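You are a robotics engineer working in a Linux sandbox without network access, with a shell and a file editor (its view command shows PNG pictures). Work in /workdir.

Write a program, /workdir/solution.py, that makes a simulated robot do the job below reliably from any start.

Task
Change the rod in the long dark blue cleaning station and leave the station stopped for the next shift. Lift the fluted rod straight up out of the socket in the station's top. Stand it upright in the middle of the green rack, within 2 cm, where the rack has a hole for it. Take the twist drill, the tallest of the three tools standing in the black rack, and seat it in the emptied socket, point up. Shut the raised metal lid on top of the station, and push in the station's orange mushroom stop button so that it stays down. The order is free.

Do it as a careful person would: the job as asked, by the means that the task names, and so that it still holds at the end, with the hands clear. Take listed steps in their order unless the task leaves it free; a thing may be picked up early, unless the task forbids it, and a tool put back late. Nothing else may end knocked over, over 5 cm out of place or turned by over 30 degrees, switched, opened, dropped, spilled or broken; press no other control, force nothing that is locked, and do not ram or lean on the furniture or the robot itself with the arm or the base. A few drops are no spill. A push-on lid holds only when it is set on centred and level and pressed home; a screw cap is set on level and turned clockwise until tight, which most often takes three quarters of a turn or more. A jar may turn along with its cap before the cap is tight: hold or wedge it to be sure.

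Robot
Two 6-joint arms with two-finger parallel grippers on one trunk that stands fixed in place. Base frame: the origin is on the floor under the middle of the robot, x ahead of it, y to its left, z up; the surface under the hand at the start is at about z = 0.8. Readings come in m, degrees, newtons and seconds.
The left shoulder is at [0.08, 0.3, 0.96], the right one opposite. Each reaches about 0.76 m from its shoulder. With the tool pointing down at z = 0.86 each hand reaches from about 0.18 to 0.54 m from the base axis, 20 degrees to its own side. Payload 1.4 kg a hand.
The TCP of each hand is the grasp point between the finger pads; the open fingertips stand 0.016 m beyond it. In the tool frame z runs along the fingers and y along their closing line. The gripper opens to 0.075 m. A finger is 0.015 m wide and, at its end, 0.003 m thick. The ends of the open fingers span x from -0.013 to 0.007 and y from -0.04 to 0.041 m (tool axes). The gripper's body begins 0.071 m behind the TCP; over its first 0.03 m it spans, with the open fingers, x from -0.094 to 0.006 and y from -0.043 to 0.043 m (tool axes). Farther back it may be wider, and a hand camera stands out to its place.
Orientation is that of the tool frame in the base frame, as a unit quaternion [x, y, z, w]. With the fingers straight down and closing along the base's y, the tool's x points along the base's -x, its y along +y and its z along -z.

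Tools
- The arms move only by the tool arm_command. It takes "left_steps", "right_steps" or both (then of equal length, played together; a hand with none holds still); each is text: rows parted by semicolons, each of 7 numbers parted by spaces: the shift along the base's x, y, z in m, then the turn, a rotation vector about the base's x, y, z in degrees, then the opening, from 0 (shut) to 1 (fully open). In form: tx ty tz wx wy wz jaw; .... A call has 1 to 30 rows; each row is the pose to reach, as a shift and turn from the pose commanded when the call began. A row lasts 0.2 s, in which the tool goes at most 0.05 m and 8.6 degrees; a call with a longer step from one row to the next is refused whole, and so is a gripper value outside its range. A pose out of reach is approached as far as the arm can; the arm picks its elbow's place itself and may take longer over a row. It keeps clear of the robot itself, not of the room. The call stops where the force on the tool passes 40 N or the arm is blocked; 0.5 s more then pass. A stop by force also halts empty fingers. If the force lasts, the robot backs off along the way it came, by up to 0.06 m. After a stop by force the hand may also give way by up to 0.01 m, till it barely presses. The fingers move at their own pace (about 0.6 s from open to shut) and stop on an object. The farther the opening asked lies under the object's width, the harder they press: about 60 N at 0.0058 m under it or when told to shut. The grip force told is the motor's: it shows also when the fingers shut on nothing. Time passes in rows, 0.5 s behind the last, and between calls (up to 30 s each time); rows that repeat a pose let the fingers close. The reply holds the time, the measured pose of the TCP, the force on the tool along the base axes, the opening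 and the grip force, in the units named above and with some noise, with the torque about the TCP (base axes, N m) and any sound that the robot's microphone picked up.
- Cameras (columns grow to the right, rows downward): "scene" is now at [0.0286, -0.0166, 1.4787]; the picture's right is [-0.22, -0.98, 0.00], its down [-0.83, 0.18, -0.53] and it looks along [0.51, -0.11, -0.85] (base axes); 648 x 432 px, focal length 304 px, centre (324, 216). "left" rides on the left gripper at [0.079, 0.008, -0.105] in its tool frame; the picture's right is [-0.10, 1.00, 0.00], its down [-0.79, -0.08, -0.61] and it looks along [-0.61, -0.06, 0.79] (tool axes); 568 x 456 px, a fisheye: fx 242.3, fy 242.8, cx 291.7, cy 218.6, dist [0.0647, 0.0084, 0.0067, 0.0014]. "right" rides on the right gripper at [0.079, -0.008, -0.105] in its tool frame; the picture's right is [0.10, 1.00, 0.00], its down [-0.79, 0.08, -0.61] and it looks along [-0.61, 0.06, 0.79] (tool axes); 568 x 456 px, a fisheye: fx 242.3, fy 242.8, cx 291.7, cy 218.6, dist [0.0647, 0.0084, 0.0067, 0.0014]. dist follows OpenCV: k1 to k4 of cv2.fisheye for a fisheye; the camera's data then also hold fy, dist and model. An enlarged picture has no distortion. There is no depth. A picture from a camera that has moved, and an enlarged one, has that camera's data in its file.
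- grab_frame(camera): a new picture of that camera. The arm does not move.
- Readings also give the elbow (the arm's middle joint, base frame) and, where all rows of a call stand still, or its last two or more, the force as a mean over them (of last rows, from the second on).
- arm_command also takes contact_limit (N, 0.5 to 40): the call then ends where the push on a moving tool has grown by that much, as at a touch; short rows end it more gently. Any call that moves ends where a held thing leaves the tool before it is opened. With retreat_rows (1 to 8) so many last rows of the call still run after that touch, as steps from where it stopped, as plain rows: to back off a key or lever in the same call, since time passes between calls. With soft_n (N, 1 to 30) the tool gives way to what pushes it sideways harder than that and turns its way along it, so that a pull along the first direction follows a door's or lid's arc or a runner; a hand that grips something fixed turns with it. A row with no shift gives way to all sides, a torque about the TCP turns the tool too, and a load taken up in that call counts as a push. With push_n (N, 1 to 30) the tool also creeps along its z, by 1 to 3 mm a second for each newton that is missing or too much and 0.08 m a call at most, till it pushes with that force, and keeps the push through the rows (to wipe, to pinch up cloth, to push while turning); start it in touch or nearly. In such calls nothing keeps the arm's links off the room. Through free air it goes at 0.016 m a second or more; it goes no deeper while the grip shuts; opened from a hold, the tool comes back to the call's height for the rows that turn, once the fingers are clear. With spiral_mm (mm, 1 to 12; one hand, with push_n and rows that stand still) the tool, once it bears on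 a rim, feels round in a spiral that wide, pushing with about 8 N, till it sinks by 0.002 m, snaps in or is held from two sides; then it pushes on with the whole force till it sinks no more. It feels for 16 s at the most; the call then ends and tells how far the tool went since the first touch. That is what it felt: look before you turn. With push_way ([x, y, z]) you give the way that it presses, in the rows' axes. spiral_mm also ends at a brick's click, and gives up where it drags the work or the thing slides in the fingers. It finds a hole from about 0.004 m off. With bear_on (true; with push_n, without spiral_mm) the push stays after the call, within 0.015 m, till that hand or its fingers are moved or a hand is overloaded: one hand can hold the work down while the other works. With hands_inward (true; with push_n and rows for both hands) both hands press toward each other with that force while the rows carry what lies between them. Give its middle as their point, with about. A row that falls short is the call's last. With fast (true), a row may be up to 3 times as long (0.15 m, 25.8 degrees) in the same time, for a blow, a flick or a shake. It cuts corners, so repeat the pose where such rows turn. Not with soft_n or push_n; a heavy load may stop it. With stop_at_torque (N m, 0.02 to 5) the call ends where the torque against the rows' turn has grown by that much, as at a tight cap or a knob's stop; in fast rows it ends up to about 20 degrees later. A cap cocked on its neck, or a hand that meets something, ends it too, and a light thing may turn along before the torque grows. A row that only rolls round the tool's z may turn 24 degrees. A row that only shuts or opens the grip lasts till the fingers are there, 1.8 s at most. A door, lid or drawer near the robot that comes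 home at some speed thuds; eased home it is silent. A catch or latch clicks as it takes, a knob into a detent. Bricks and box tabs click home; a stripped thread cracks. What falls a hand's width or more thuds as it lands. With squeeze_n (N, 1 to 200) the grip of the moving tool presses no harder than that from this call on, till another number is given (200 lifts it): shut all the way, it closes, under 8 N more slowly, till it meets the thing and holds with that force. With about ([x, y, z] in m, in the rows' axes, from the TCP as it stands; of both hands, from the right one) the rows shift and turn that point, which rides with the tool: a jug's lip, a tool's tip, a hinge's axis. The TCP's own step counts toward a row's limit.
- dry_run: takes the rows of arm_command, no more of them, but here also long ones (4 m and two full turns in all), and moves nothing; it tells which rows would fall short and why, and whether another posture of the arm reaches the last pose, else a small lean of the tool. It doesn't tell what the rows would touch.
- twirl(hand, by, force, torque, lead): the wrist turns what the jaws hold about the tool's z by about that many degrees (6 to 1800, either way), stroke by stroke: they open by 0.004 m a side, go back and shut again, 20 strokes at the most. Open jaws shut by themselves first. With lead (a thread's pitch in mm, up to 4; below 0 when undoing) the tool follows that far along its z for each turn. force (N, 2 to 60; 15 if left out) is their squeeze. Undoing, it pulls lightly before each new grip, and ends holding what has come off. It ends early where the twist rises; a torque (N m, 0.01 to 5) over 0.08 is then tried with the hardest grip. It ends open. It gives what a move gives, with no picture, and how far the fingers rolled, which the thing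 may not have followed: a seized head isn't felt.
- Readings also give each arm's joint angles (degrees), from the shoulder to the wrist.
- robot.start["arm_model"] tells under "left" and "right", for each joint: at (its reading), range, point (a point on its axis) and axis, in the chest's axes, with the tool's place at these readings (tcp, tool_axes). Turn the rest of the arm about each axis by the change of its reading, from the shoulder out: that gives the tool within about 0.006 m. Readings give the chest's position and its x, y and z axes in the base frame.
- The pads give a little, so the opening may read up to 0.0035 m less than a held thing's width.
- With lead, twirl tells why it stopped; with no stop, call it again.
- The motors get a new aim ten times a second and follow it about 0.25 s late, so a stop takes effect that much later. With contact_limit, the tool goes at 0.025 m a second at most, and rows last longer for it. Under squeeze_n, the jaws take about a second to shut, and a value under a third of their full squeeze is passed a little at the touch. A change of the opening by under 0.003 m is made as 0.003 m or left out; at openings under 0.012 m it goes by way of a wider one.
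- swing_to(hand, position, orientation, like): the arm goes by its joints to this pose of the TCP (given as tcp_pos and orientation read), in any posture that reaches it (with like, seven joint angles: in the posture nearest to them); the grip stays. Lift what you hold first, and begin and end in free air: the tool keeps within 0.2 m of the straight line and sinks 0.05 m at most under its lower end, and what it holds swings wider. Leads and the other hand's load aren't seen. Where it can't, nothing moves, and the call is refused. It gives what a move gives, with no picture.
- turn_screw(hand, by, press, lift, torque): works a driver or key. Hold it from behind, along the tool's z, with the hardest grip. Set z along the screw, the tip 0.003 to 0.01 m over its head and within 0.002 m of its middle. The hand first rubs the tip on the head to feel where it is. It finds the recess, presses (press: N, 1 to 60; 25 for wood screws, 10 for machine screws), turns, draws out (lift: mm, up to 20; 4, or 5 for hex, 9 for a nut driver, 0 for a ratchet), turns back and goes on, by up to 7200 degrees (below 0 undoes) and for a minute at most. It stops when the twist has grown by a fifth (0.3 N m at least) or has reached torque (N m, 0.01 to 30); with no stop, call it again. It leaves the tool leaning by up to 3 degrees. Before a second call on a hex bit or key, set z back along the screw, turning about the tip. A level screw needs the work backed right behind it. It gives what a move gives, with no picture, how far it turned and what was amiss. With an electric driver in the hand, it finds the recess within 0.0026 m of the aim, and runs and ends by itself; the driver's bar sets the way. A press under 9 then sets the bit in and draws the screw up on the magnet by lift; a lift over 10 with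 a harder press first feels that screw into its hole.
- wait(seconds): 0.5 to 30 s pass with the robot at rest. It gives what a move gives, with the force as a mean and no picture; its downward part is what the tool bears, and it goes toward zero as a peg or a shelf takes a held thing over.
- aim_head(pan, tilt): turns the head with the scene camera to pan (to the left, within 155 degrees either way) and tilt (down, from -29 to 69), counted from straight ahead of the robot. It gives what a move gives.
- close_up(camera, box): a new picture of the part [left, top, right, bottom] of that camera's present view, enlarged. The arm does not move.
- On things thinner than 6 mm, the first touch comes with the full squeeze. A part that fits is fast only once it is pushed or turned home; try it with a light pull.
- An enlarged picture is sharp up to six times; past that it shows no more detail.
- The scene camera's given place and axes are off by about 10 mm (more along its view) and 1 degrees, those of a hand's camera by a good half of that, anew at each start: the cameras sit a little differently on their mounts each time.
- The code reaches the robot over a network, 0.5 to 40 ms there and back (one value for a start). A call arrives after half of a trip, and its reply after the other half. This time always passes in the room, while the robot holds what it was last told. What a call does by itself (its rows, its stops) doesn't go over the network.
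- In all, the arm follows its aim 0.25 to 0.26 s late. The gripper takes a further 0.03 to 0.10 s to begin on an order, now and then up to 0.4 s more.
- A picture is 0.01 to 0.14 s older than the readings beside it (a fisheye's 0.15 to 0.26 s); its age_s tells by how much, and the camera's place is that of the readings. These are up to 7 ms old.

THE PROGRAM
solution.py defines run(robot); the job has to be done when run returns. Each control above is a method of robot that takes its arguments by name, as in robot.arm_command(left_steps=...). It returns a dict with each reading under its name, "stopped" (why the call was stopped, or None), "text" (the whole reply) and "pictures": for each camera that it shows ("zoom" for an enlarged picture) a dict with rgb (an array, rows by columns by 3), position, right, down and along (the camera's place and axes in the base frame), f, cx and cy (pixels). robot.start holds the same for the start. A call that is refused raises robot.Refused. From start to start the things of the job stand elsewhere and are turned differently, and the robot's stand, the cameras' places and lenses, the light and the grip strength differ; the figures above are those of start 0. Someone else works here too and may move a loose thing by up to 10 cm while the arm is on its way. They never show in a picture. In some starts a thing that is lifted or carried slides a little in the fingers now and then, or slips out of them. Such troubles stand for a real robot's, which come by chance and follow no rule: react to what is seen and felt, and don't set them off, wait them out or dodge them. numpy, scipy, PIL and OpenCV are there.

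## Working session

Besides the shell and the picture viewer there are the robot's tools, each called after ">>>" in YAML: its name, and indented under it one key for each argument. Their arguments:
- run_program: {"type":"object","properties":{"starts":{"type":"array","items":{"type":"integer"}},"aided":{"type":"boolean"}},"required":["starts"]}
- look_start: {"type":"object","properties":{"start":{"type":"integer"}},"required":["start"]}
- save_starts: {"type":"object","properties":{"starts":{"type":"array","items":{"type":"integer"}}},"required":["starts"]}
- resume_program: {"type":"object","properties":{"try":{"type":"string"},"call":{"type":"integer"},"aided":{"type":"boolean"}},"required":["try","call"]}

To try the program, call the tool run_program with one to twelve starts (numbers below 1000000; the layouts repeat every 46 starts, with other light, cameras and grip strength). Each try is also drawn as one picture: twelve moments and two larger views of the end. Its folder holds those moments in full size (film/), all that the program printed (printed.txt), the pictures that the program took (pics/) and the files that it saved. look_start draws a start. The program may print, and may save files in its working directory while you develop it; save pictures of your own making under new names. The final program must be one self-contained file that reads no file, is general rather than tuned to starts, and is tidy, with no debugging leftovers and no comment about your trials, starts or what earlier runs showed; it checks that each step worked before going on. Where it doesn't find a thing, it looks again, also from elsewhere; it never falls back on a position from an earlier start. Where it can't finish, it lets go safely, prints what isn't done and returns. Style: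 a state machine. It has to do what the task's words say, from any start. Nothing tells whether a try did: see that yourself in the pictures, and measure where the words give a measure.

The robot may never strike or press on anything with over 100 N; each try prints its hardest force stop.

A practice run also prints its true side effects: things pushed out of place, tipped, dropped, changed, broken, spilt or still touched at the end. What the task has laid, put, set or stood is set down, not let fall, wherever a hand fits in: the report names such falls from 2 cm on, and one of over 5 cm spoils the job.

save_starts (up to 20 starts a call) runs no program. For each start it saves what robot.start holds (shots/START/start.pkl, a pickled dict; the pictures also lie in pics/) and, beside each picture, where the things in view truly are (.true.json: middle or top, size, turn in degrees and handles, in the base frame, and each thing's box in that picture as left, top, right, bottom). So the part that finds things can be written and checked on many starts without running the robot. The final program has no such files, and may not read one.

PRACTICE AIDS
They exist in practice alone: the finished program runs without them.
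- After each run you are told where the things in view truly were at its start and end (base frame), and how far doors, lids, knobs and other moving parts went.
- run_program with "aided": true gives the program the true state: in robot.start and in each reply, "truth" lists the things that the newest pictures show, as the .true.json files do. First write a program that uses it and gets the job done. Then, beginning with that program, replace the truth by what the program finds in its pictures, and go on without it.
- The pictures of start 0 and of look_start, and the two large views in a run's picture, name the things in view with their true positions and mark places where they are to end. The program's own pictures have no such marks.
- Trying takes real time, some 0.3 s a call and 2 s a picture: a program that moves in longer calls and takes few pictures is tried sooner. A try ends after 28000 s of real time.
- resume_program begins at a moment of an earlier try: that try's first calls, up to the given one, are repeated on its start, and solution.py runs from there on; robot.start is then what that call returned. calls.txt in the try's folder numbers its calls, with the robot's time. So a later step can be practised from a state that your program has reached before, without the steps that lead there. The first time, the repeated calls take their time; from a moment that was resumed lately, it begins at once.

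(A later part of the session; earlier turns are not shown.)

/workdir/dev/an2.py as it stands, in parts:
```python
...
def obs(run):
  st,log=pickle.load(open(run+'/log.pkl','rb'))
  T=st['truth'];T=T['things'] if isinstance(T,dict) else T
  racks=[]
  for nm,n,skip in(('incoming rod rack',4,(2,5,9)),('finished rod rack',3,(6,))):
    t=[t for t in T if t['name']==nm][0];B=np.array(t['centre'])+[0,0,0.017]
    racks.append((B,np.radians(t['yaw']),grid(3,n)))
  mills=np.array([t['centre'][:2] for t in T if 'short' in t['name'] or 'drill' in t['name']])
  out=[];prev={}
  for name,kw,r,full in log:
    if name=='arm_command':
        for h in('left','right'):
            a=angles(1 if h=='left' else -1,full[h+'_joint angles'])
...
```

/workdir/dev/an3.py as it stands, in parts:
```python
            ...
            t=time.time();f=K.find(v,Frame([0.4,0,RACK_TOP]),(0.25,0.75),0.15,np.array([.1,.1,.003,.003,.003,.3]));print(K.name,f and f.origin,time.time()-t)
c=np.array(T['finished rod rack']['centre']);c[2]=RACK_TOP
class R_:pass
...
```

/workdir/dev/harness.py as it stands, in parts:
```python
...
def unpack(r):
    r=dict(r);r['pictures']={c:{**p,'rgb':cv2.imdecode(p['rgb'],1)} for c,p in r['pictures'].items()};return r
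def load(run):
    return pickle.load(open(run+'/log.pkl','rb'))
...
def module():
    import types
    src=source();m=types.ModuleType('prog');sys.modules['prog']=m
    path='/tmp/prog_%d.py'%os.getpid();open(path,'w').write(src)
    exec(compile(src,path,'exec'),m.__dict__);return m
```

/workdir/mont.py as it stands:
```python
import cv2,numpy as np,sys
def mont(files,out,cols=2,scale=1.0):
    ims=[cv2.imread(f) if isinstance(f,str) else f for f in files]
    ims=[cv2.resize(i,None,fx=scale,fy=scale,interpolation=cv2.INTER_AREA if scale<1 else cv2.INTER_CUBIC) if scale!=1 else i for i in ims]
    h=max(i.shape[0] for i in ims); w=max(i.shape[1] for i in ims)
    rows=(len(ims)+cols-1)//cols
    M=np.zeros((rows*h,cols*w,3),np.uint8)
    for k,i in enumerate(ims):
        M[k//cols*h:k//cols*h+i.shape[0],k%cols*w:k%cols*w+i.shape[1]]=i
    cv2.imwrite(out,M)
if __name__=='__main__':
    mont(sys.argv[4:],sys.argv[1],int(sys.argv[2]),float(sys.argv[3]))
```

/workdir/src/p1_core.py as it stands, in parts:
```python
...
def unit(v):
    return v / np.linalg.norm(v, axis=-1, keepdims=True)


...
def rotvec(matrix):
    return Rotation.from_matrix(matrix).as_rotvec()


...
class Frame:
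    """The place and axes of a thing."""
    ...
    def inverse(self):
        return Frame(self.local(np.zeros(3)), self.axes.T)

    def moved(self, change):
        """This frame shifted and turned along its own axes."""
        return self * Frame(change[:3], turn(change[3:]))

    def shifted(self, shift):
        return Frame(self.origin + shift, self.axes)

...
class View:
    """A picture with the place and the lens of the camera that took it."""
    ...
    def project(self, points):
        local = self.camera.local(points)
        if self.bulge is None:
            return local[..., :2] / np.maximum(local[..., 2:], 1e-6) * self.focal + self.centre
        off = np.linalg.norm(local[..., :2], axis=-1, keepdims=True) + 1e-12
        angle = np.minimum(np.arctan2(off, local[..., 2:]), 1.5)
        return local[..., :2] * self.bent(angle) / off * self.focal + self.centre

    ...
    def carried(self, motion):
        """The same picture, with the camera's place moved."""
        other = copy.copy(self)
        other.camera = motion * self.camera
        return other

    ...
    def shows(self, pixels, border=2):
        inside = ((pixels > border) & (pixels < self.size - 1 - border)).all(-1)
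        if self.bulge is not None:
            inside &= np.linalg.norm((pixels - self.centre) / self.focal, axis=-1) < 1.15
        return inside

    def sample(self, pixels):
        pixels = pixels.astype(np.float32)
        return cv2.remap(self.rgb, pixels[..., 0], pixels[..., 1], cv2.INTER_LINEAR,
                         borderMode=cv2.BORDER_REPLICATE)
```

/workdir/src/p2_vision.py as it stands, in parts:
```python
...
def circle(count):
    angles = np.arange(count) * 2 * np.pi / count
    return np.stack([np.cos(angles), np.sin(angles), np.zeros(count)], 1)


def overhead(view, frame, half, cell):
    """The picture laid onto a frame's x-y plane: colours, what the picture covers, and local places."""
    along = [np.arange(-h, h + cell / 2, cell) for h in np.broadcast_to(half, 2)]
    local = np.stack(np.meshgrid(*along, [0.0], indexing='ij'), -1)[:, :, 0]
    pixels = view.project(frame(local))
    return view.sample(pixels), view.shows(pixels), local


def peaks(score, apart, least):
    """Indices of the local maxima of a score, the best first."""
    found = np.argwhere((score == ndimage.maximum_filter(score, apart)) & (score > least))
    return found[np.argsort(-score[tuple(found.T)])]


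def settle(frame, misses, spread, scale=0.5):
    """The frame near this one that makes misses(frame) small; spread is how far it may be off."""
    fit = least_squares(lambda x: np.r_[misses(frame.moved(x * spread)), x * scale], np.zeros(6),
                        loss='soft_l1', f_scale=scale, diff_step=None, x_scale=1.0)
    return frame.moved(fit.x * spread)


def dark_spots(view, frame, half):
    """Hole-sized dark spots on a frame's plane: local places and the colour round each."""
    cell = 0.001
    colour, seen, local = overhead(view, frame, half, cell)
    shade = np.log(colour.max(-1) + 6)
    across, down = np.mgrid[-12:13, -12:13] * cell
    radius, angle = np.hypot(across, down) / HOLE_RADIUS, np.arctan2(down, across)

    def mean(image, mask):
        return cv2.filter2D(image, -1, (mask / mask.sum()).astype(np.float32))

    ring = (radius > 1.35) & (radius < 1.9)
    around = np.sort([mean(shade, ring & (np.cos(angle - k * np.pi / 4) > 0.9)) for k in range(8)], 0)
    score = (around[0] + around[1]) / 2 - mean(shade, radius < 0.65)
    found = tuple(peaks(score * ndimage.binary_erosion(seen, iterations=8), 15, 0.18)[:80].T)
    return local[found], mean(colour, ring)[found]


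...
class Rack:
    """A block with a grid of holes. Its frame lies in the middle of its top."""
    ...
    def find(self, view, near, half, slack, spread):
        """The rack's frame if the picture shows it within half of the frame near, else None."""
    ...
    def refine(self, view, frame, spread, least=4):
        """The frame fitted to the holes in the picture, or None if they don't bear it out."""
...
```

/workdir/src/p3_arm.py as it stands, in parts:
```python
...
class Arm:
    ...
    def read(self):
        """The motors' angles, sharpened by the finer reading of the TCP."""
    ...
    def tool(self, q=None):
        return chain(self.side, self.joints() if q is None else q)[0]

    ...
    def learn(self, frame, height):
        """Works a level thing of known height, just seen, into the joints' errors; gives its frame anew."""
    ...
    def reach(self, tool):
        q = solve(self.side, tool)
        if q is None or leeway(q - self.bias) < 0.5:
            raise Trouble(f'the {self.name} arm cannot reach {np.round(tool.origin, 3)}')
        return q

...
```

View /workdir/pics/m.png

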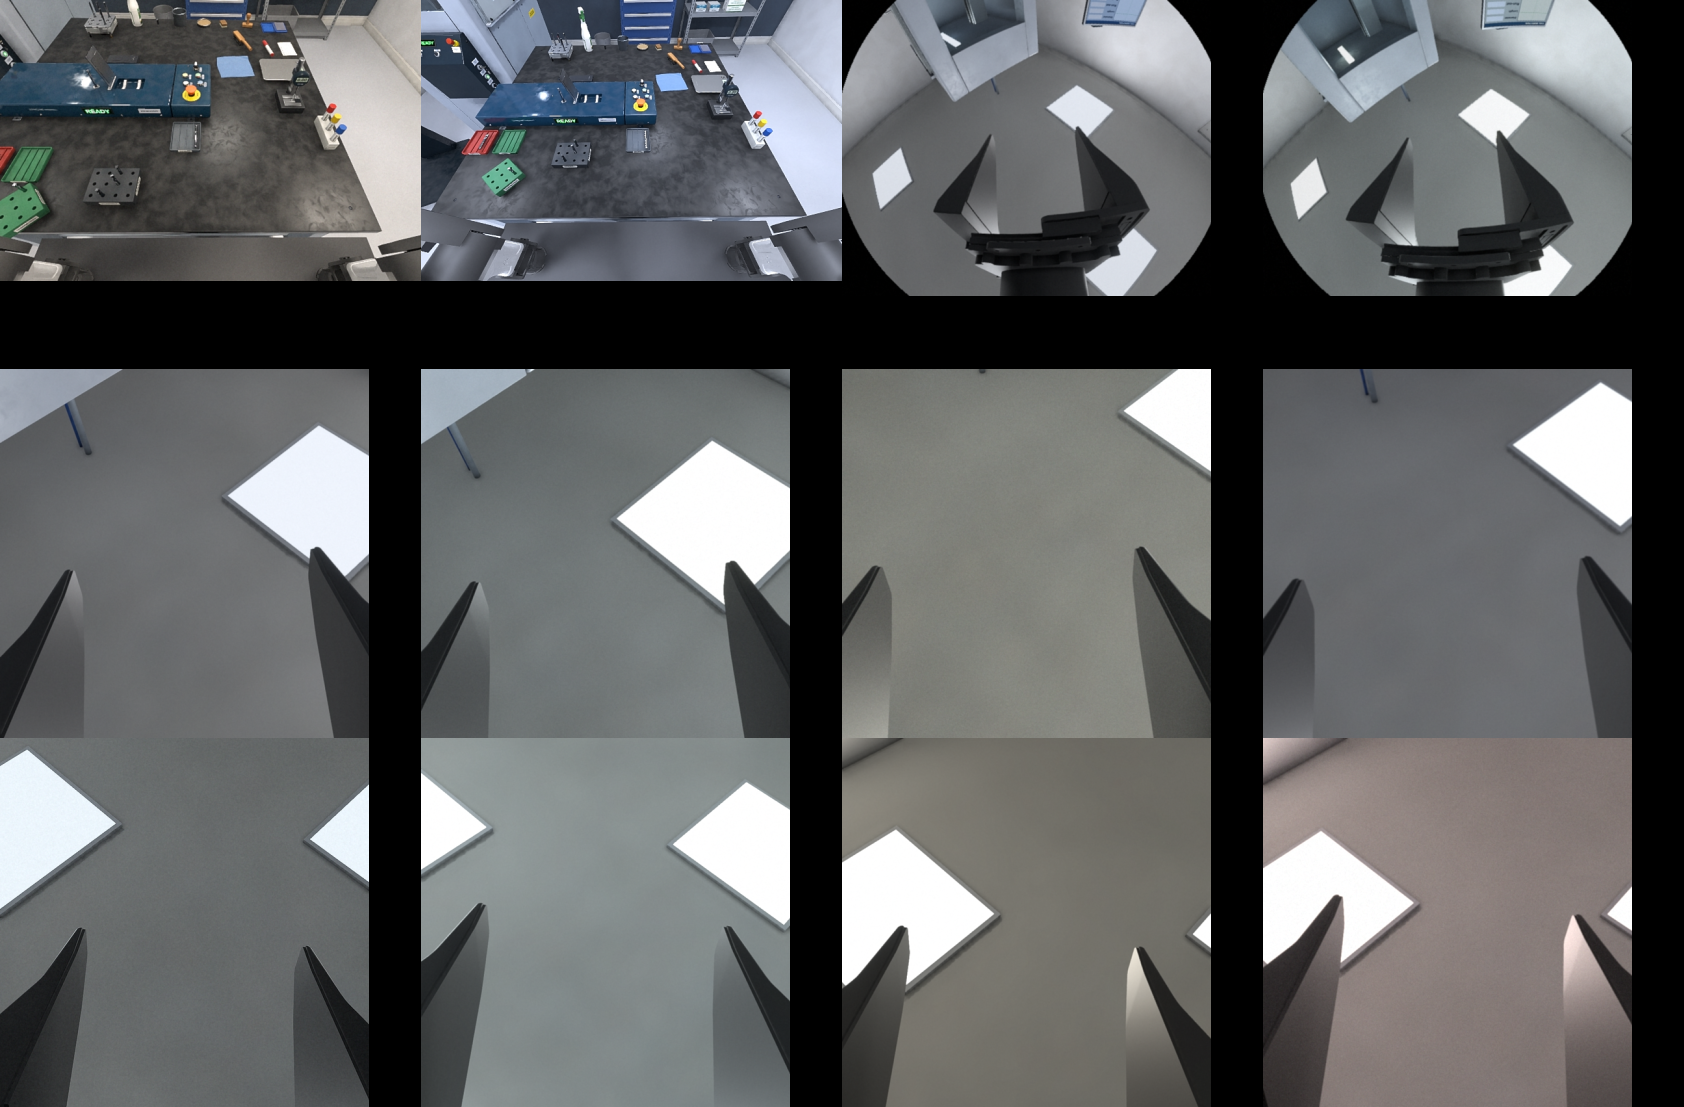

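```bash
cd /workdir; python3 - <<'EOF'
import glob,sys
from mont import mont
F=[]
for s in (0,12,22,25,7,20):
    z=sorted(glob.glob(f'runs/014_start{s}/pics/*_zoom.png'));F.append(z[-4:])
mont([f[k] for k in (0,2) for f in F]+[f[3] for f in F],'pics/m.png',6,0.5)
EOF
```

```text
(no output)
```

View /workdir/pics/m.png

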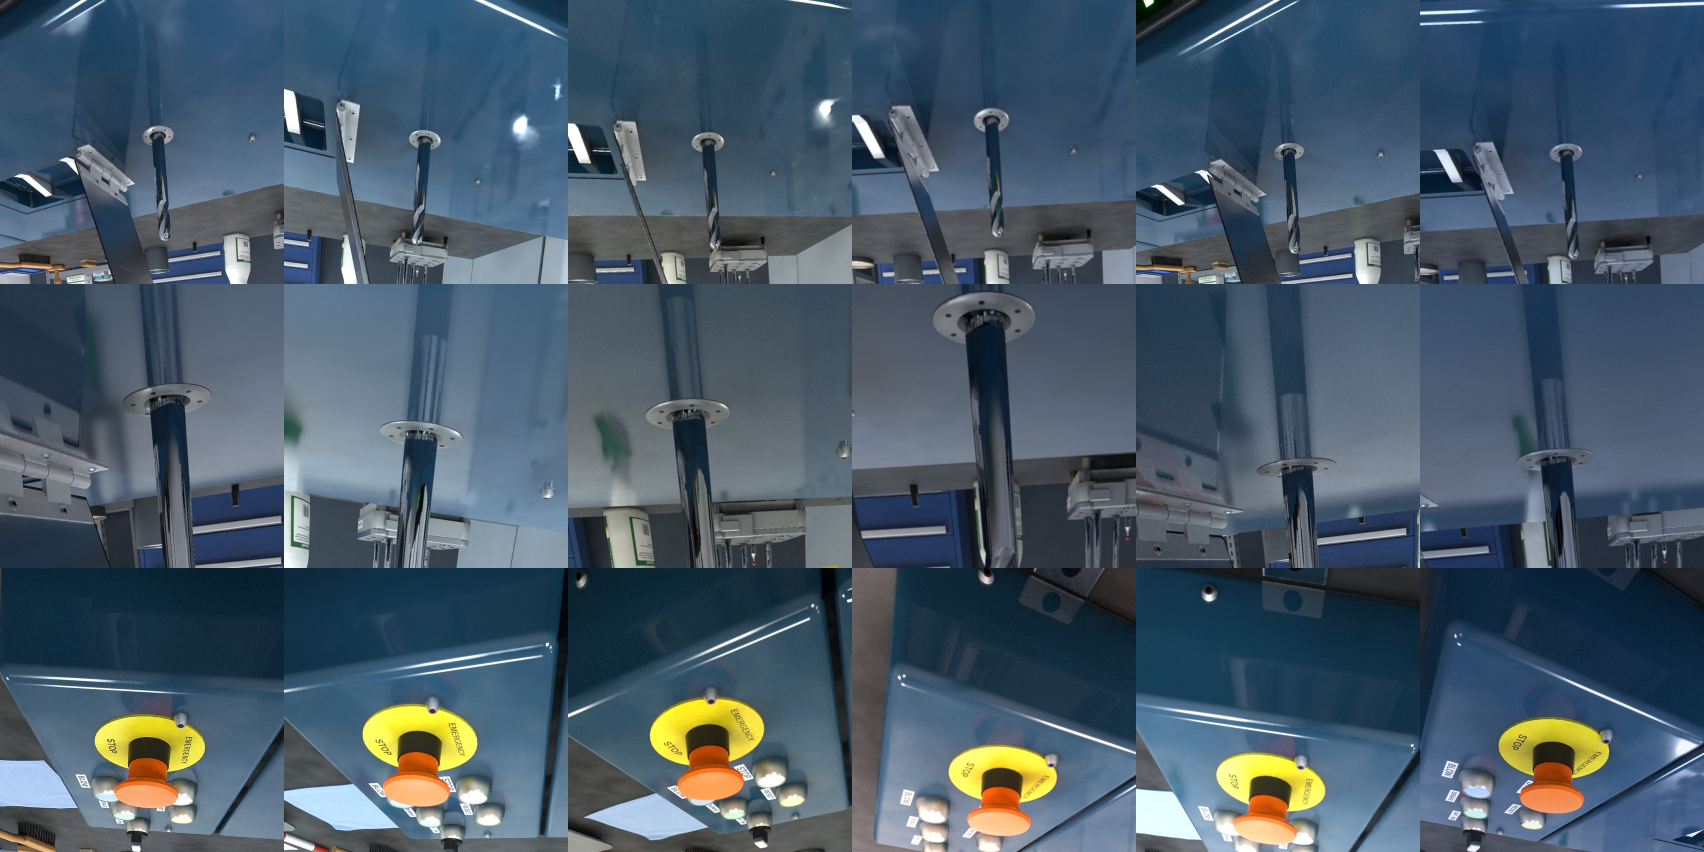

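```bash
cd /workdir; cat > src/p2b_station.py <<'EOF'
# The station: height of its top, the ring round the socket, the stop button with its disc, and the
# socket's place as seen from that button along the station's own axes.
STATION_TOP = TABLE + 0.0775
RING_RADIUS, SOCKET_DEPTH = 0.0125, 0.0215
DISC_RADIUS, CAP_RADIUS, CAP_HEIGHT, CAP_TRAVEL = 0.035, 0.0195, 0.0265, 0.006
BUTTON_TO_SOCKET = np.array([0.046, 0.398, 0.0])

# Colour blends that tell a thing from its surroundings.
GREY_ON_BLUE = np.array([1.0, 0.0, -0.75])
YELLOW = np.array([0.3, 0.7, -1.0])
ORANGE = np.array([1.0, -1.0, 0.0])


def outward(view, points, tangents):
    """Pixels of points on an outline, and the outline's normals there."""
    pixels = view.project(points)
    along = unit(view.project(points + 1e-4 * tangents) - pixels)
    return pixels, along[..., ::-1] * [-1, 1]


def slopes(view, pixels, normals, reach):
    """How the colour changes across an outline, in half pixels out to the reach on both sides."""
    offsets = np.arange(-reach - 3, reach + 3.1, 0.5)
    across = pixels[:, None] + normals[:, None] * offsets[:, None]
    strip = np.mean([view.sample(across + k * normals[:, None, ::-1] * [-1, 1]) for k in (-1, 0, 1)], 0)
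    return offsets[6:-6], 2 * ndimage.gaussian_filter1d(strip, 2.0, axis=1, order=1)[:, 6:-6]


def crest(offsets, strength):
    """Where each row of strengths peaks, finer than its samples, and how high; zero for a peak at its end."""
    rows, top = np.arange(len(strength)), strength.argmax(1)
    inner = np.clip(top, 1, len(offsets) - 2)
    before, peak, after = (strength[rows, inner + k] for k in (-1, 0, 1))
    shift = 0.5 * (after - before) / np.maximum(2 * peak - before - after, 1e-6)
    return offsets[inner] + np.clip(shift, -1, 1) * (offsets[1] - offsets[0]), peak * (top == inner)


def fit_disc(view, frame, radius, contrast, reach, spread):
    """Fits a flat disc to its outline. Gives its frame and the share of the outline that was seen.

    The search goes by reach across, up and along the line of sight; contrast rates a colour change outward.
    """
    rim = circle(72) * radius
    sight = unit(frame.origin - view.camera.origin)
    across = unit(np.cross(frame.up, sight))
    pixel = np.linalg.norm(frame.origin - view.camera.origin) / view.focal[0]
    blur = max(1.2, max(reach[:2]) / pixel / 25)
    steps = np.array([1, 1, 0.7 * np.linalg.norm(frame.origin - view.camera.origin) / radius]) * pixel * blur
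    counts = (np.array(reach) / steps).astype(int)
    shifts = np.stack(np.meshgrid(*[np.arange(-n, n + 1) for n in counts]), -1).reshape(-1, 3) * steps
    shifts = shifts @ [across, np.cross(sight, across), sight]
    pixels, normals = outward(view, frame(rim), np.cross(frame.up, frame(rim) - frame.origin) / radius)
    normals *= np.sign(np.sum(normals * (pixels - view.project(frame.origin))))
    smooth = copy.copy(view)
    smooth.rgb = cv2.GaussianBlur(view.rgb, (0, 0), blur)
    scores = []
    for some in np.array_split(shifts, len(shifts) // 5000 + 1):
        trial = view.project(frame(rim) + some[:, None])
        change = smooth.sample(trial + normals * blur) - smooth.sample(trial - normals * blur)
        scores.append(np.sqrt(np.maximum(contrast(change), 0) * view.shows(trial)).mean(1))
    fitted = frame.shifted(shifts[np.argmax(np.concatenate(scores))])
    for window in (2 * blur + 2, 3, 2.5):
        pixels = view.project(fitted(rim))
        offsets, change = slopes(view, pixels, normals, window)
        offset, strength = crest(offsets, contrast(change))
        seen = view.shows(pixels) & (strength > max(1.0, 0.15 * np.percentile(strength, 80)))
        found = pixels + normals * offset[:, None]

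        def misses(trial):
            return np.sum((view.project(trial(rim)) - found) * normals, 1)[seen]

        fitted = settle(frame, misses, spread, 0.4, fitted)
    return fitted, np.sum(np.abs(misses(fitted)) < 0.8) / len(rim)


def ring_contrast(change):
    return -change @ GREY_ON_BLUE + 0.3 * np.linalg.norm(change, axis=-1)


def find_ring(view, near, half, spread):
    """The frame of the socket's ring within half of the frame near, or None."""
    cell = 0.001
    colour, seen, local = overhead(view, near, half, cell)
    across, down = np.mgrid[-20:21, -20:21] * cell
    radius, angle = np.hypot(across, down) / RING_RADIUS, np.arctan2(down, across)
    grey = (colour @ GREY_ON_BLUE).astype(np.float32)
    steps = []
    for k in range(8):
        sector = np.cos(angle - k * np.pi / 4) > 0.9
        inner, outer = sector & (abs(radius - 0.75) < 0.13), sector & (abs(radius - 1.35) < 0.2)
        steps.append(cv2.filter2D(grey, -1, (inner / inner.sum() - outer / outer.sum()).astype(np.float32)))
    score = np.sort(steps, 0)[1:4].mean(0) * seen
    fits = [fit_disc(view, Frame(near(local[tuple(index)]), near.axes), RING_RADIUS, ring_contrast,
                     (0.002, 0.002, 0.02), spread) for index in peaks(score, 15, 5)[:3]]
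    frame, share = max(fits, key=lambda fit: fit[1], default=(None, 0))
    return frame if share > 0.6 else None


def find_button(view, near, half, spread):
    """The frame of the yellow disc under the orange stop button within half of the frame near, or None."""
    cell = 0.003
    colour, seen, local = overhead(view, near, half, cell)
    red, green, blue = np.moveaxis(colour + 1, -1, 0)
    radius = np.hypot(*np.mgrid[-20:21, -20:21]) * cell

    def share(mask, low, high):
        ring = (radius >= low) & (radius < high)
        return cv2.filter2D((mask & seen).astype(np.float32), -1, (ring / ring.sum()).astype(np.float32))

    score = (share((blue < 0.65 * green) & (green > 0.72 * red) & (red > 0.8 * green) & (green > 90), 0.02, 0.034)
             * share(blue > 1.2 * red, 0.042, 0.052)
             * (share((red > 1.4 * green) & (red > 1.8 * blue) & (red > 110), 0, 0.06) > 0.04))
    for index in peaks(score, 15, 0.15)[:2]:
        frame, part = fit_disc(view, Frame(near(local[tuple(index)]), near.axes), DISC_RADIUS,
                               lambda change: -change @ YELLOW, (0.012, 0.012, 0.03), spread)
        if part > 0.45:
            return frame
    return None


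def cap_height(view, disc):
    """How high the top of the orange cap stands over its disc, from the cap's far outline."""
    rim = circle(48) * CAP_RADIUS
    rim = rim[rim @ unit(disc.local(view.camera.origin) * [1, 1, 0]) < -0.5 * CAP_RADIUS]
    heights = np.arange(0.012, 0.036, 0.0002)
    orange = view.sample(view.project(disc(rim + heights[:, None, None] * UP))) @ ORANGE
    return heights[np.argmin(ndimage.gaussian_filter1d(orange.mean(1), 2, order=1))]


def station_turn(view, button):
    """The station's turn about the vertical, from the front edge of its blue body."""
    near = Frame(button + [-0.05, 0.3, 0])
    colour, seen, local = overhead(view, near, (0.2, 0.3), 0.004)
    blue = (colour[..., 2] > 1.45 * colour[..., 0] + 4) & (colour[..., 2] > colour[..., 1]) & seen
    blue = ndimage.binary_opening(blue, np.ones((3, 3)))
    front = local[blue.argmax(0), np.arange(blue.shape[1])][blue.any(0)]
    if len(front) < 40:
        return 0.0
    gap = len(front) // 2
    steps = front[gap:] - front[:-gap]
    return -np.median(np.arctan2(steps[:, 0], steps[:, 1]))


FINGERTIPS = np.array([[0.004, -0.0385, 0.016], [0.004, 0.0385, 0.016]])


def find_fingertips(view, tool):
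    """Pixels of the two open fingertips against a bright ground, or None."""
    shade = cv2.GaussianBlur(view.rgb.max(-1), (0, 0), 0.7)
    labels, _ = ndimage.label(shade < 0.62 * np.median(shade[:len(shade) // 2]))
    border = np.r_[labels[-1], labels[len(shade) // 2:, 0], labels[len(shade) // 2:, -1]]
    rows, columns = np.nonzero(np.isin(labels, border[border > 0]))
    middle = view.project(tool(FINGERTIPS.mean(0)))[0]
    tips = []
    for side in (columns < middle, columns > middle):
        if side.sum() < 300:
            return None
        top = side & (rows <= rows[side].min() + 3)
        tips.append([columns[top].mean(), rows[side].min()])
    return np.array(tips)
EOF
python3 - <<'EOF'
s=open('/workdir/src/p2_vision.py').read()
i=s.index('def settle(');j=s.index('def dark_spots')
s=s[:i]+'''def settle(frame, misses, spread, scale, guess=None):
    """The frame near this one that makes misses(frame) small; spread is how far it may be off."""
    hop = frame.inverse() * (guess or frame)
    fit = least_squares(lambda x: np.r_[misses(frame.moved(x * spread)), x * scale],
                        np.r_[hop.origin, rotvec(hop.axes)] / spread, loss='soft_l1', f_scale=scale, max_nfev=40)
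    return frame.moved(fit.x * spread)


'''+s[j:]
open('/workdir/src/p2_vision.py','w').write(s)
EOF
cat > dev/walk.py <<'EOF'
import sys; sys.path.insert(0,'/workdir/dev');sys.path.insert(0,'/workdir')
from harness import *
P=module();globals().update({k:v for k,v in P.__dict__.items() if not k.startswith('__')})
from mont import mont
class Fake:pass
def walk(run):
    """yields (call number, name, kw, view, arms, truth) for each picture"""
    st,log=load(run);rig=Fake();rig.robot=Fake();rig.robot.start=unpack(st);rig.readings=dict(st)
    arms={h:Arm(rig,h) for h in('left','right')};T={}
    def note(r):
        t=r.get('truth') or [];t=t['things'] if isinstance(t,dict) else t
        for x in t:T[x['name']]=x
    note(st)
    for i,(n,kw,r) in enumerate(log):
        if isinstance(r,tuple):continue
        rig.readings.update(r);note(r)
        for c,p in unpack(r)['pictures'].items():
            v=View(p);h=kw['camera']
            if h in arms:
                a=arms[h];v=v.carried(a.tool()*Frame(a.mount)*a.tool(a.read()).inverse())
            yield i+1,h,kw,v,arms,T
def bgr(v):return np.ascontiguousarray(v.rgb[...,::-1].astype(np.uint8))
def dots(im,px,c=(0,0,255),r=1):
    for p in np.reshape(px,(-1,2)):
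        if np.abs(p).max()<5000:cv2.circle(im,tuple(np.round(p*16).astype(int)),int(r*16),c,-1,cv2.LINE_AA,4)
    return im
EOF
cat > dev/an5.py <<'EOF'
from walk import *
S=np.array([.03,.03,.03,.1,.1,.3]);ims=[]
for run in sys.argv[1:]:
    W=list(walk(run));zs=[w[0] for w in W if 'box' in w[2]];print(run)
    for i,h,kw,v,arms,T in walk(run):
        rod=np.array(T['fluted ball-nose rod']['centre']);rod[2]=STATION_TOP
        if i in(5,12):
            a=arms[h];px=find_fingertips(v,a.tool())
            o=least_squares(lambda m:(v.project(a.tool()(FINGERTIPS-m))-px).ravel(),np.zeros(3));a.mount=o.x
            print('  mount',h,np.round(o.x*1000,1),np.round(o.fun,1))
        if i==16:
            b=find_button(v,Frame([0.7,0,STATION_TOP]),(0.2,0.8),np.array([.1,.1,.003,.003,.003,.3]));print('  head button',b and np.round(1000*(b.origin-rod+BUTTON_TO_SOCKET)),b and np.degrees(station_turn(v,b.origin)))
        if i==zs[-4]:
            f=find_ring(v,Frame(rod),0.07,np.array([.02,.02,.01,.03,.03,.01]));print('  ring0',f and (np.round(1000*(f.origin-rod),1),f.up))
        if i in zs[-3:-1] and f:
            f,sh=fit_disc(v,f,RING_RADIUS,ring_contrast,(0.008,0.008,0.008),np.array([.01,.01,.01,.03,.03,.01]));print('  ring',np.round(1000*(f.origin-rod),1),f.up,round(sh,2))
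            p=v.project(f.origin).astype(int);im=dots(bgr(v),v.project(f(circle(36)*RING_RADIUS)),r=0.7);im=cv2.getRectSubPix(im,(220,110),(float(p[0]),float(p[1])));ims.append(im)
        if i==zs[-1]:
            b=find_button(v,Frame(rod-BUTTON_TO_SOCKET),0.07,np.array([.02,.02,.02,.06,.06,.01]));print('  button',b and (np.round(1000*(b.origin-rod+BUTTON_TO_SOCKET),1),b.up,cap_height(v,b)))
mont(ims,'pics/m.png',4,2)
EOF
time python3 dev/an5.py runs/014_start*
```

```text
runs/014_start0
  mount left [-0.2 -3.2  8. ] [-0.1 -1.3  0.1  1.3]
  head button None None
  ring0 (array([ 8. , -4.9, 17.1]), array([-0.0454,  0.0347,  0.9984]))
  ring [ 6.7 -4.5 17.8] [-0.0461  0.0262  0.9986] 0.85
  ring [ 3.7 -3.3 16.4] [-0.0572  0.0276  0.998 ] 0.85
  button (array([ 1.9,  4.9, -4.8]), array([0.0218, 0.0075, 0.9997]), np.float64(0.03040000000000005))
runs/014_start12
  mount left [-1.3 -0.1 15.5] [ 0.1  0.8 -0.1 -0.8]
  head button None None
  ring0 (array([-0. , -1. ,  4.9]), array([-0.0317, -0.0087,  0.9995]))
  ring [ 0.2 -0.9  4.8] [-0.0291 -0.0066  0.9996] 0.88
  ring [ 0.3 -2.3  2.7] [-0.0372 -0.0122  0.9992] 0.81
  button (array([-5.5, -0.3,  7.8]), array([-0.0367,  0.0232,  0.9991]), np.float64(0.030600000000000047))
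runs/014_start20
  mount left [-2.2 -2.   0.4] [ 0.  0. -0. -0.]
  head button None None
  ring0 (array([2.3, 7.4, 7.6]), array([-0.0197, -0.0317,  0.9993]))
  ring [3.7 7.5 7. ] [-0.0202 -0.0355  0.9992] 0.86
  ring [4.8 2.3 5.5] [-0.0343 -0.0342  0.9988] 0.78
  button (array([-2.6, -5.7,  5.3]), array([-0.0368,  0.0213,  0.9991]), np.float64(0.03040000000000005))
runs/014_start22
  mount left [-8.6  4.  13.7] [ 0.1  1.8 -0.1 -1.7]
  head button None None
  ring0 (array([ 0.1,  2.1, -6.5]), array([ 0.0191, -0.0232,  0.9995]))
  ring [ 1.1  2.3 -7.2] [ 0.0189 -0.0238  0.9995] 0.86
  ring [ 6.4  1.5 -6.9] [ 0.0095 -0.03    0.9995] 0.85
  button (array([ 1. ,  6.1, -4.6]), array([-0.007 , -0.0159,  0.9998]), np.float64(0.030600000000000047))
runs/014_start25
  mount left [-10.8   0.3  24.8] [ 0.   0.3 -0.  -0.3]
  head button None None
  ring0 (array([2.5, 5.5, 6.2]), array([-0.0186, -0.0319,  0.9993]))
  ring [3.7 5.4 5.4] [-0.0194 -0.038   0.9991] 0.85
  ring [3.6 6.2 4.8] [-0.0239 -0.0487  0.9985] 0.85
  button (array([-2.1,  6.7, 18.3]), array([-0.0669, -0.0219,  0.9975]), np.float64(0.030600000000000047))
runs/014_start7
  mount left [ 1.7  0.6 -1.6] [ 0.   0.5 -0.  -0.5]
  head button None None
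  ring0 (array([  8.7, -12.2,  15.4]), array([-0.0504,  0.048 ,  0.9976]))
  ring [  4.4 -10.7  17.6] [-0.0405  0.0369  0.9985] 0.86
  ring [ 2.2 -6.8 16.9] [-0.0601  0.0326  0.9977] 0.75
  button None
real	0m8.332s
user	0m7.928s
sys	0m0.605s
```

View /workdir/pics/m.png

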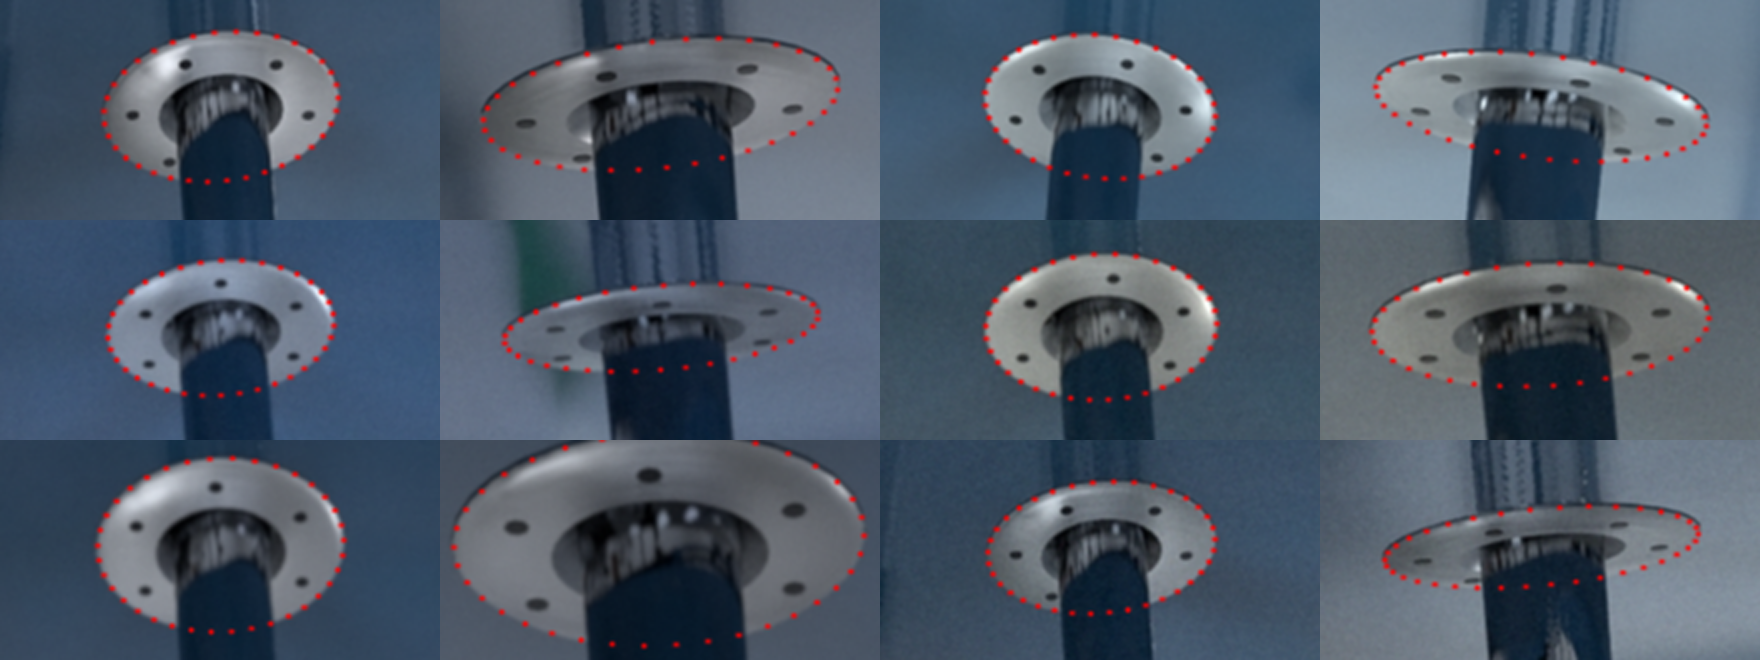

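```bash
cd /workdir; cat > dev/an5.py <<'EOF'
from walk import *
S=np.array([.03,.03,.03,.1,.1,.3]);ims=[]
for run in sys.argv[1:]:
    W=list(walk(run));zs=[w[0] for w in W if 'box' in w[2]];print(run)
    G=Rack('g',3,True);B=Rack('b',4,False)
    for i,h,kw,v,arms,T in walk(run):
        rod=np.array(T['fluted ball-nose rod']['centre']);rod[2]=STATION_TOP
        if i in zs[:2]:
            a=arms[h];px=find_fingertips(v,a.tool())
            o=least_squares(lambda m:(v.project(a.tool()(FINGERTIPS-m))-px).ravel(),np.zeros(3));a.mount=o.x
            print('  mount',h,np.round(o.x*1000,1),np.round(o.fun,1),end='')
        if h=='scene' and 'box' not in kw:
            b=find_button(v,Frame([0.7,0,STATION_TOP]),(0.2,0.8),np.array([.1,.1,.003,.003,.003,.3]));print('\n  head button',b and np.round(1000*(b.origin-rod+BUTTON_TO_SOCKET)),b and np.round(np.degrees(station_turn(v,b.origin)),1),end='')
        if i==zs[2]:
            b=find_button(v,Frame(rod-BUTTON_TO_SOCKET),0.07,np.array([.1,.1,.1,.03,.03,.3]));d=np.linalg.norm(b.origin-v.camera.origin)/np.linalg.norm(rod-BUTTON_TO_SOCKET-v.camera.origin);print(' disc r',round(DISC_RADIUS/d*1000,2),end='')
        if i==zs[3]:
            b=find_ring(v,Frame(rod),0.07,np.array([.1,.1,.1,.03,.03,.3]))
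            if b:d=np.linalg.norm(b.origin-v.camera.origin)/np.linalg.norm(rod-v.camera.origin);print(' ring r',round(RING_RADIUS/d*1000,2),end='')
            print()
        if i in zs[4:-4]:
            for K,n in((G,'finished rod rack'),(B,'incoming rod rack')):
                c=np.array(T[n]['centre'])+[0,0,0.017];f=K.find(v,Frame(c),0.1,0.4,S)
                if f:f=K.refine(v,f,S)
                if f and np.linalg.norm(f.origin-c)<0.05:f=arms[h].learn(f,RACK_TOP);print('  rack',np.round(1000*(f.origin-c),1),f.up);break
        if i==zs[-4]:
            f=find_ring(v,Frame(rod),0.07,np.array([.02,.02,.01,.03,.03,.01]))
        if i in zs[-3:-1] and f:
            f,sh=fit_disc(v,f,RING_RADIUS,ring_contrast,(0.008,0.008,0.008),np.array([.01,.01,.01,.03,.03,.01]));print('  ring',np.round(1000*(f.origin-rod),1),f.up,round(sh,2))
        if i==zs[-1]:
            b=find_button(v,Frame(rod-BUTTON_TO_SOCKET),0.07,np.array([.02,.02,.02,.06,.06,.01]));print('  button',b and (np.round(1000*(b.origin-rod+BUTTON_TO_SOCKET),1),b.up,cap_height(v,b)))
            if b:
                for r in(0.0195,0.021,0.0225):
                    c,sh=fit_disc(v,b.shifted(b.up*0.0265),r,lambda c:-c@ORANGE,(0.006,0.006,0.02),np.array([.02,.02,.02,.001,.001,.01]));print('     cap',r,np.round(1000*b.local(c.origin),1),round(sh,2),end='')
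                print()
            else:print(v.rgb[400,200:420:20].astype(int).tolist())
EOF
time python3 dev/an5.py runs/014_start*
```

```text
runs/014_start0
  mount left [-0.2 -3.2  8. ] [-0.1 -1.3  0.1  1.3]  mount right [ 6.9 -2.6 -1.9] [ 0.  -0.1 -0.   0.1]
  head button [-12.  16.  20.] -0.8 disc r 35.74 ring r 12.63
  rack [-2.6 -1.2  0. ] [-0.0016  0.0022  1.    ]
  rack [-2.7 -6.   0.6] [-0.002   0.0087  1.    ]
  ring [-3.   6.6 -3.1] [-0.003  -0.0081  1.    ] 0.86
  ring [-2.2  4.6 -3.5] [-0.0122 -0.0042  0.9999] 0.83
  button (array([-3.5,  2.6, -9.5]), array([0.0217, 0.0075, 0.9997]), np.float64(0.03040000000000005))
     cap 0.0195 [-14.4  -0.   34.7] 0.69     cap 0.021 [ 3.3 -0.1 28.2] 0.69     cap 0.0225 [21.  -0.1 21.6] 0.69
runs/014_start12
  mount left [-1.3 -0.1 15.5] [ 0.1  0.8 -0.1 -0.8]  mount right [-7.9  0.6  9.3] [-0.   0.5  0.  -0.5]
  head button [-27.  10.  19.] -0.8 disc r 36.23 ring r 12.73
  rack [ 6.6  4.8 -0.6] [-0.0016 -0.002   1.    ]
  rack [ 6.1 -4.  -0.8] [-0.0001  0.0058  1.    ]
  ring [5.2 0.3 4.9] [-0.011  -0.0019  0.9999] 0.86
  ring [ 7.7 -0.3  6.7] [-0.0191 -0.008   0.9998] 0.81
  button (array([-0.2, -2.2,  7.8]), array([-0.019 ,  0.0172,  0.9997]), np.float64(0.030600000000000047))
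     cap 0.0195 [-14.    5.   35.1] 0.78     cap 0.021 [ 1.4 -0.4 28.1] 0.78     cap 0.0225 [16.8 -5.8 21.1] 0.78
runs/014_start20
  mount left [-2.2 -2.   0.4] [ 0.  0. -0. -0.]  mount right [-2.6  1.9  5.4] [ 0.1 -1.6 -0.1  1.6]
  head button [-36.  -8.   5.] 0.8 disc r 36.05 ring r 12.62
  rack [ 1.9 -5.5 -0.1] [-0.0015 -0.0016  1.    ]
  ring [-0.8 -3.8  2.4] [-0.0057 -0.0056  1.    ] 0.86
  ring [ 2.2 -6.1  1.3] [-0.0193 -0.0091  0.9998] 0.78
  button (array([ 2.1, -1.7,  4.6]), array([-0.0367,  0.0218,  0.9991]), np.float64(0.03040000000000005))
     cap 0.0195 [-14.3  -6.4  35.8] 0.69     cap 0.021 [ 1.   0.4 29. ] 0.69     cap 0.0225 [16.2  7.2 22.2] 0.69
runs/014_start22
  mount left [-8.6  4.  13.7] [ 0.1  1.8 -0.1 -1.7]  mount right [-9.7 -2.  23.3] [  0.9 -10.6  -0.9  11. ]
  head button [-43.  10.  33.] -0.8 disc r 36.83 ring r 12.69
  rack [ 9.1 -3.6  0. ] [ 0.0006 -0.0008  1.    ]
  ring [ 8.5 -1.6  3.1] [-0.0073 -0.0155  0.9999] 0.86
  ring [11.8 -1.6  2.9] [-0.0161 -0.0243  0.9996] 0.85
  button (array([ 4.9, -1.1,  5.3]), array([-0.0242,  0.0056,  0.9997]), np.float64(0.030600000000000047))
     cap 0.0195 [-13.9   5.8  36. ] 0.72     cap 0.021 [ 1.1 -0.5 28.9] 0.72     cap 0.0225 [16.1 -6.9 21.7] 0.72
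runs/014_start25
  mount left [-10.8   0.3  24.8] [ 0.   0.3 -0.  -0.3]  mount right [-6.5 -1.5  0.8] [ 0.1 -1.5 -0.1  1.5]
  head button [-29.  -7.  28.] -0.0 disc r 35.94 ring r 12.65
  rack [ 2.  -3.6 -0.2] [-0.0013 -0.0012  1.    ]
  rack [ 0.6 -4.1  0.6] [0.0004 0.0032 1.    ]
  ring [-1.7 -1.1  1.4] [-0.0041 -0.0216  0.9998] 0.85
  ring [0.2 1.3 1.1] [-0.0086 -0.0354  0.9993] 0.83
  button None
[[254, 252, 110], [255, 254, 105], [183, 158, 49], [255, 245, 74], [207, 172, 48], [96, 75, 9], [255, 219, 36], [255, 224, 44], [254, 235, 51], [254, 246, 66], [255, 250, 110]]
runs/014_start7
  mount left [ 1.7  0.6 -1.6] [ 0.   0.5 -0.  -0.5]  mount right [  4.5   0.8 -16.2] [ -1.7  19.5   1.8 -20. ]
  head button None None disc r 35.99 ring r 12.69
  rack [-3.7 -5.   0. ] [-0.0003  0.0035  1.    ]
  rack [-3.3 -5.6  0.3] [0.0006 0.0054 1.    ]
  ring [-4.2  6.2  1.8] [-0.0058 -0.0121  0.9999] 0.86
  ring [-2.2  5.2  2.2] [-0.0237 -0.0101  0.9997] 0.79
  button None
[[255, 254, 141], [255, 255, 107], [255, 255, 61], [254, 254, 59], [255, 255, 56], [255, 254, 51], [254, 243, 97], [235, 224, 94], [93, 117, 137], [96, 124, 149], [91, 120, 147]]
real	0m8.007s
user	0m7.994s
sys	0m0.455s
```

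```bash
cd /workdir; python3 - <<'EOF'
import sys;sys.path.insert(0,'dev')
from walk import *
ims=[]
for s in(22,7,20):
  for i,h,kw,v,arms,T in walk(f'runs/014_start{s}'):
    if h=='right' and 'box' in kw:
        px=find_fingertips(v,arms[h].tool());im=dots(bgr(v),px,r=1.5);ims.append(im[150:450]);break
mont(ims,'pics/m.png',3,1)
EOF
```

```text
(no output)
```

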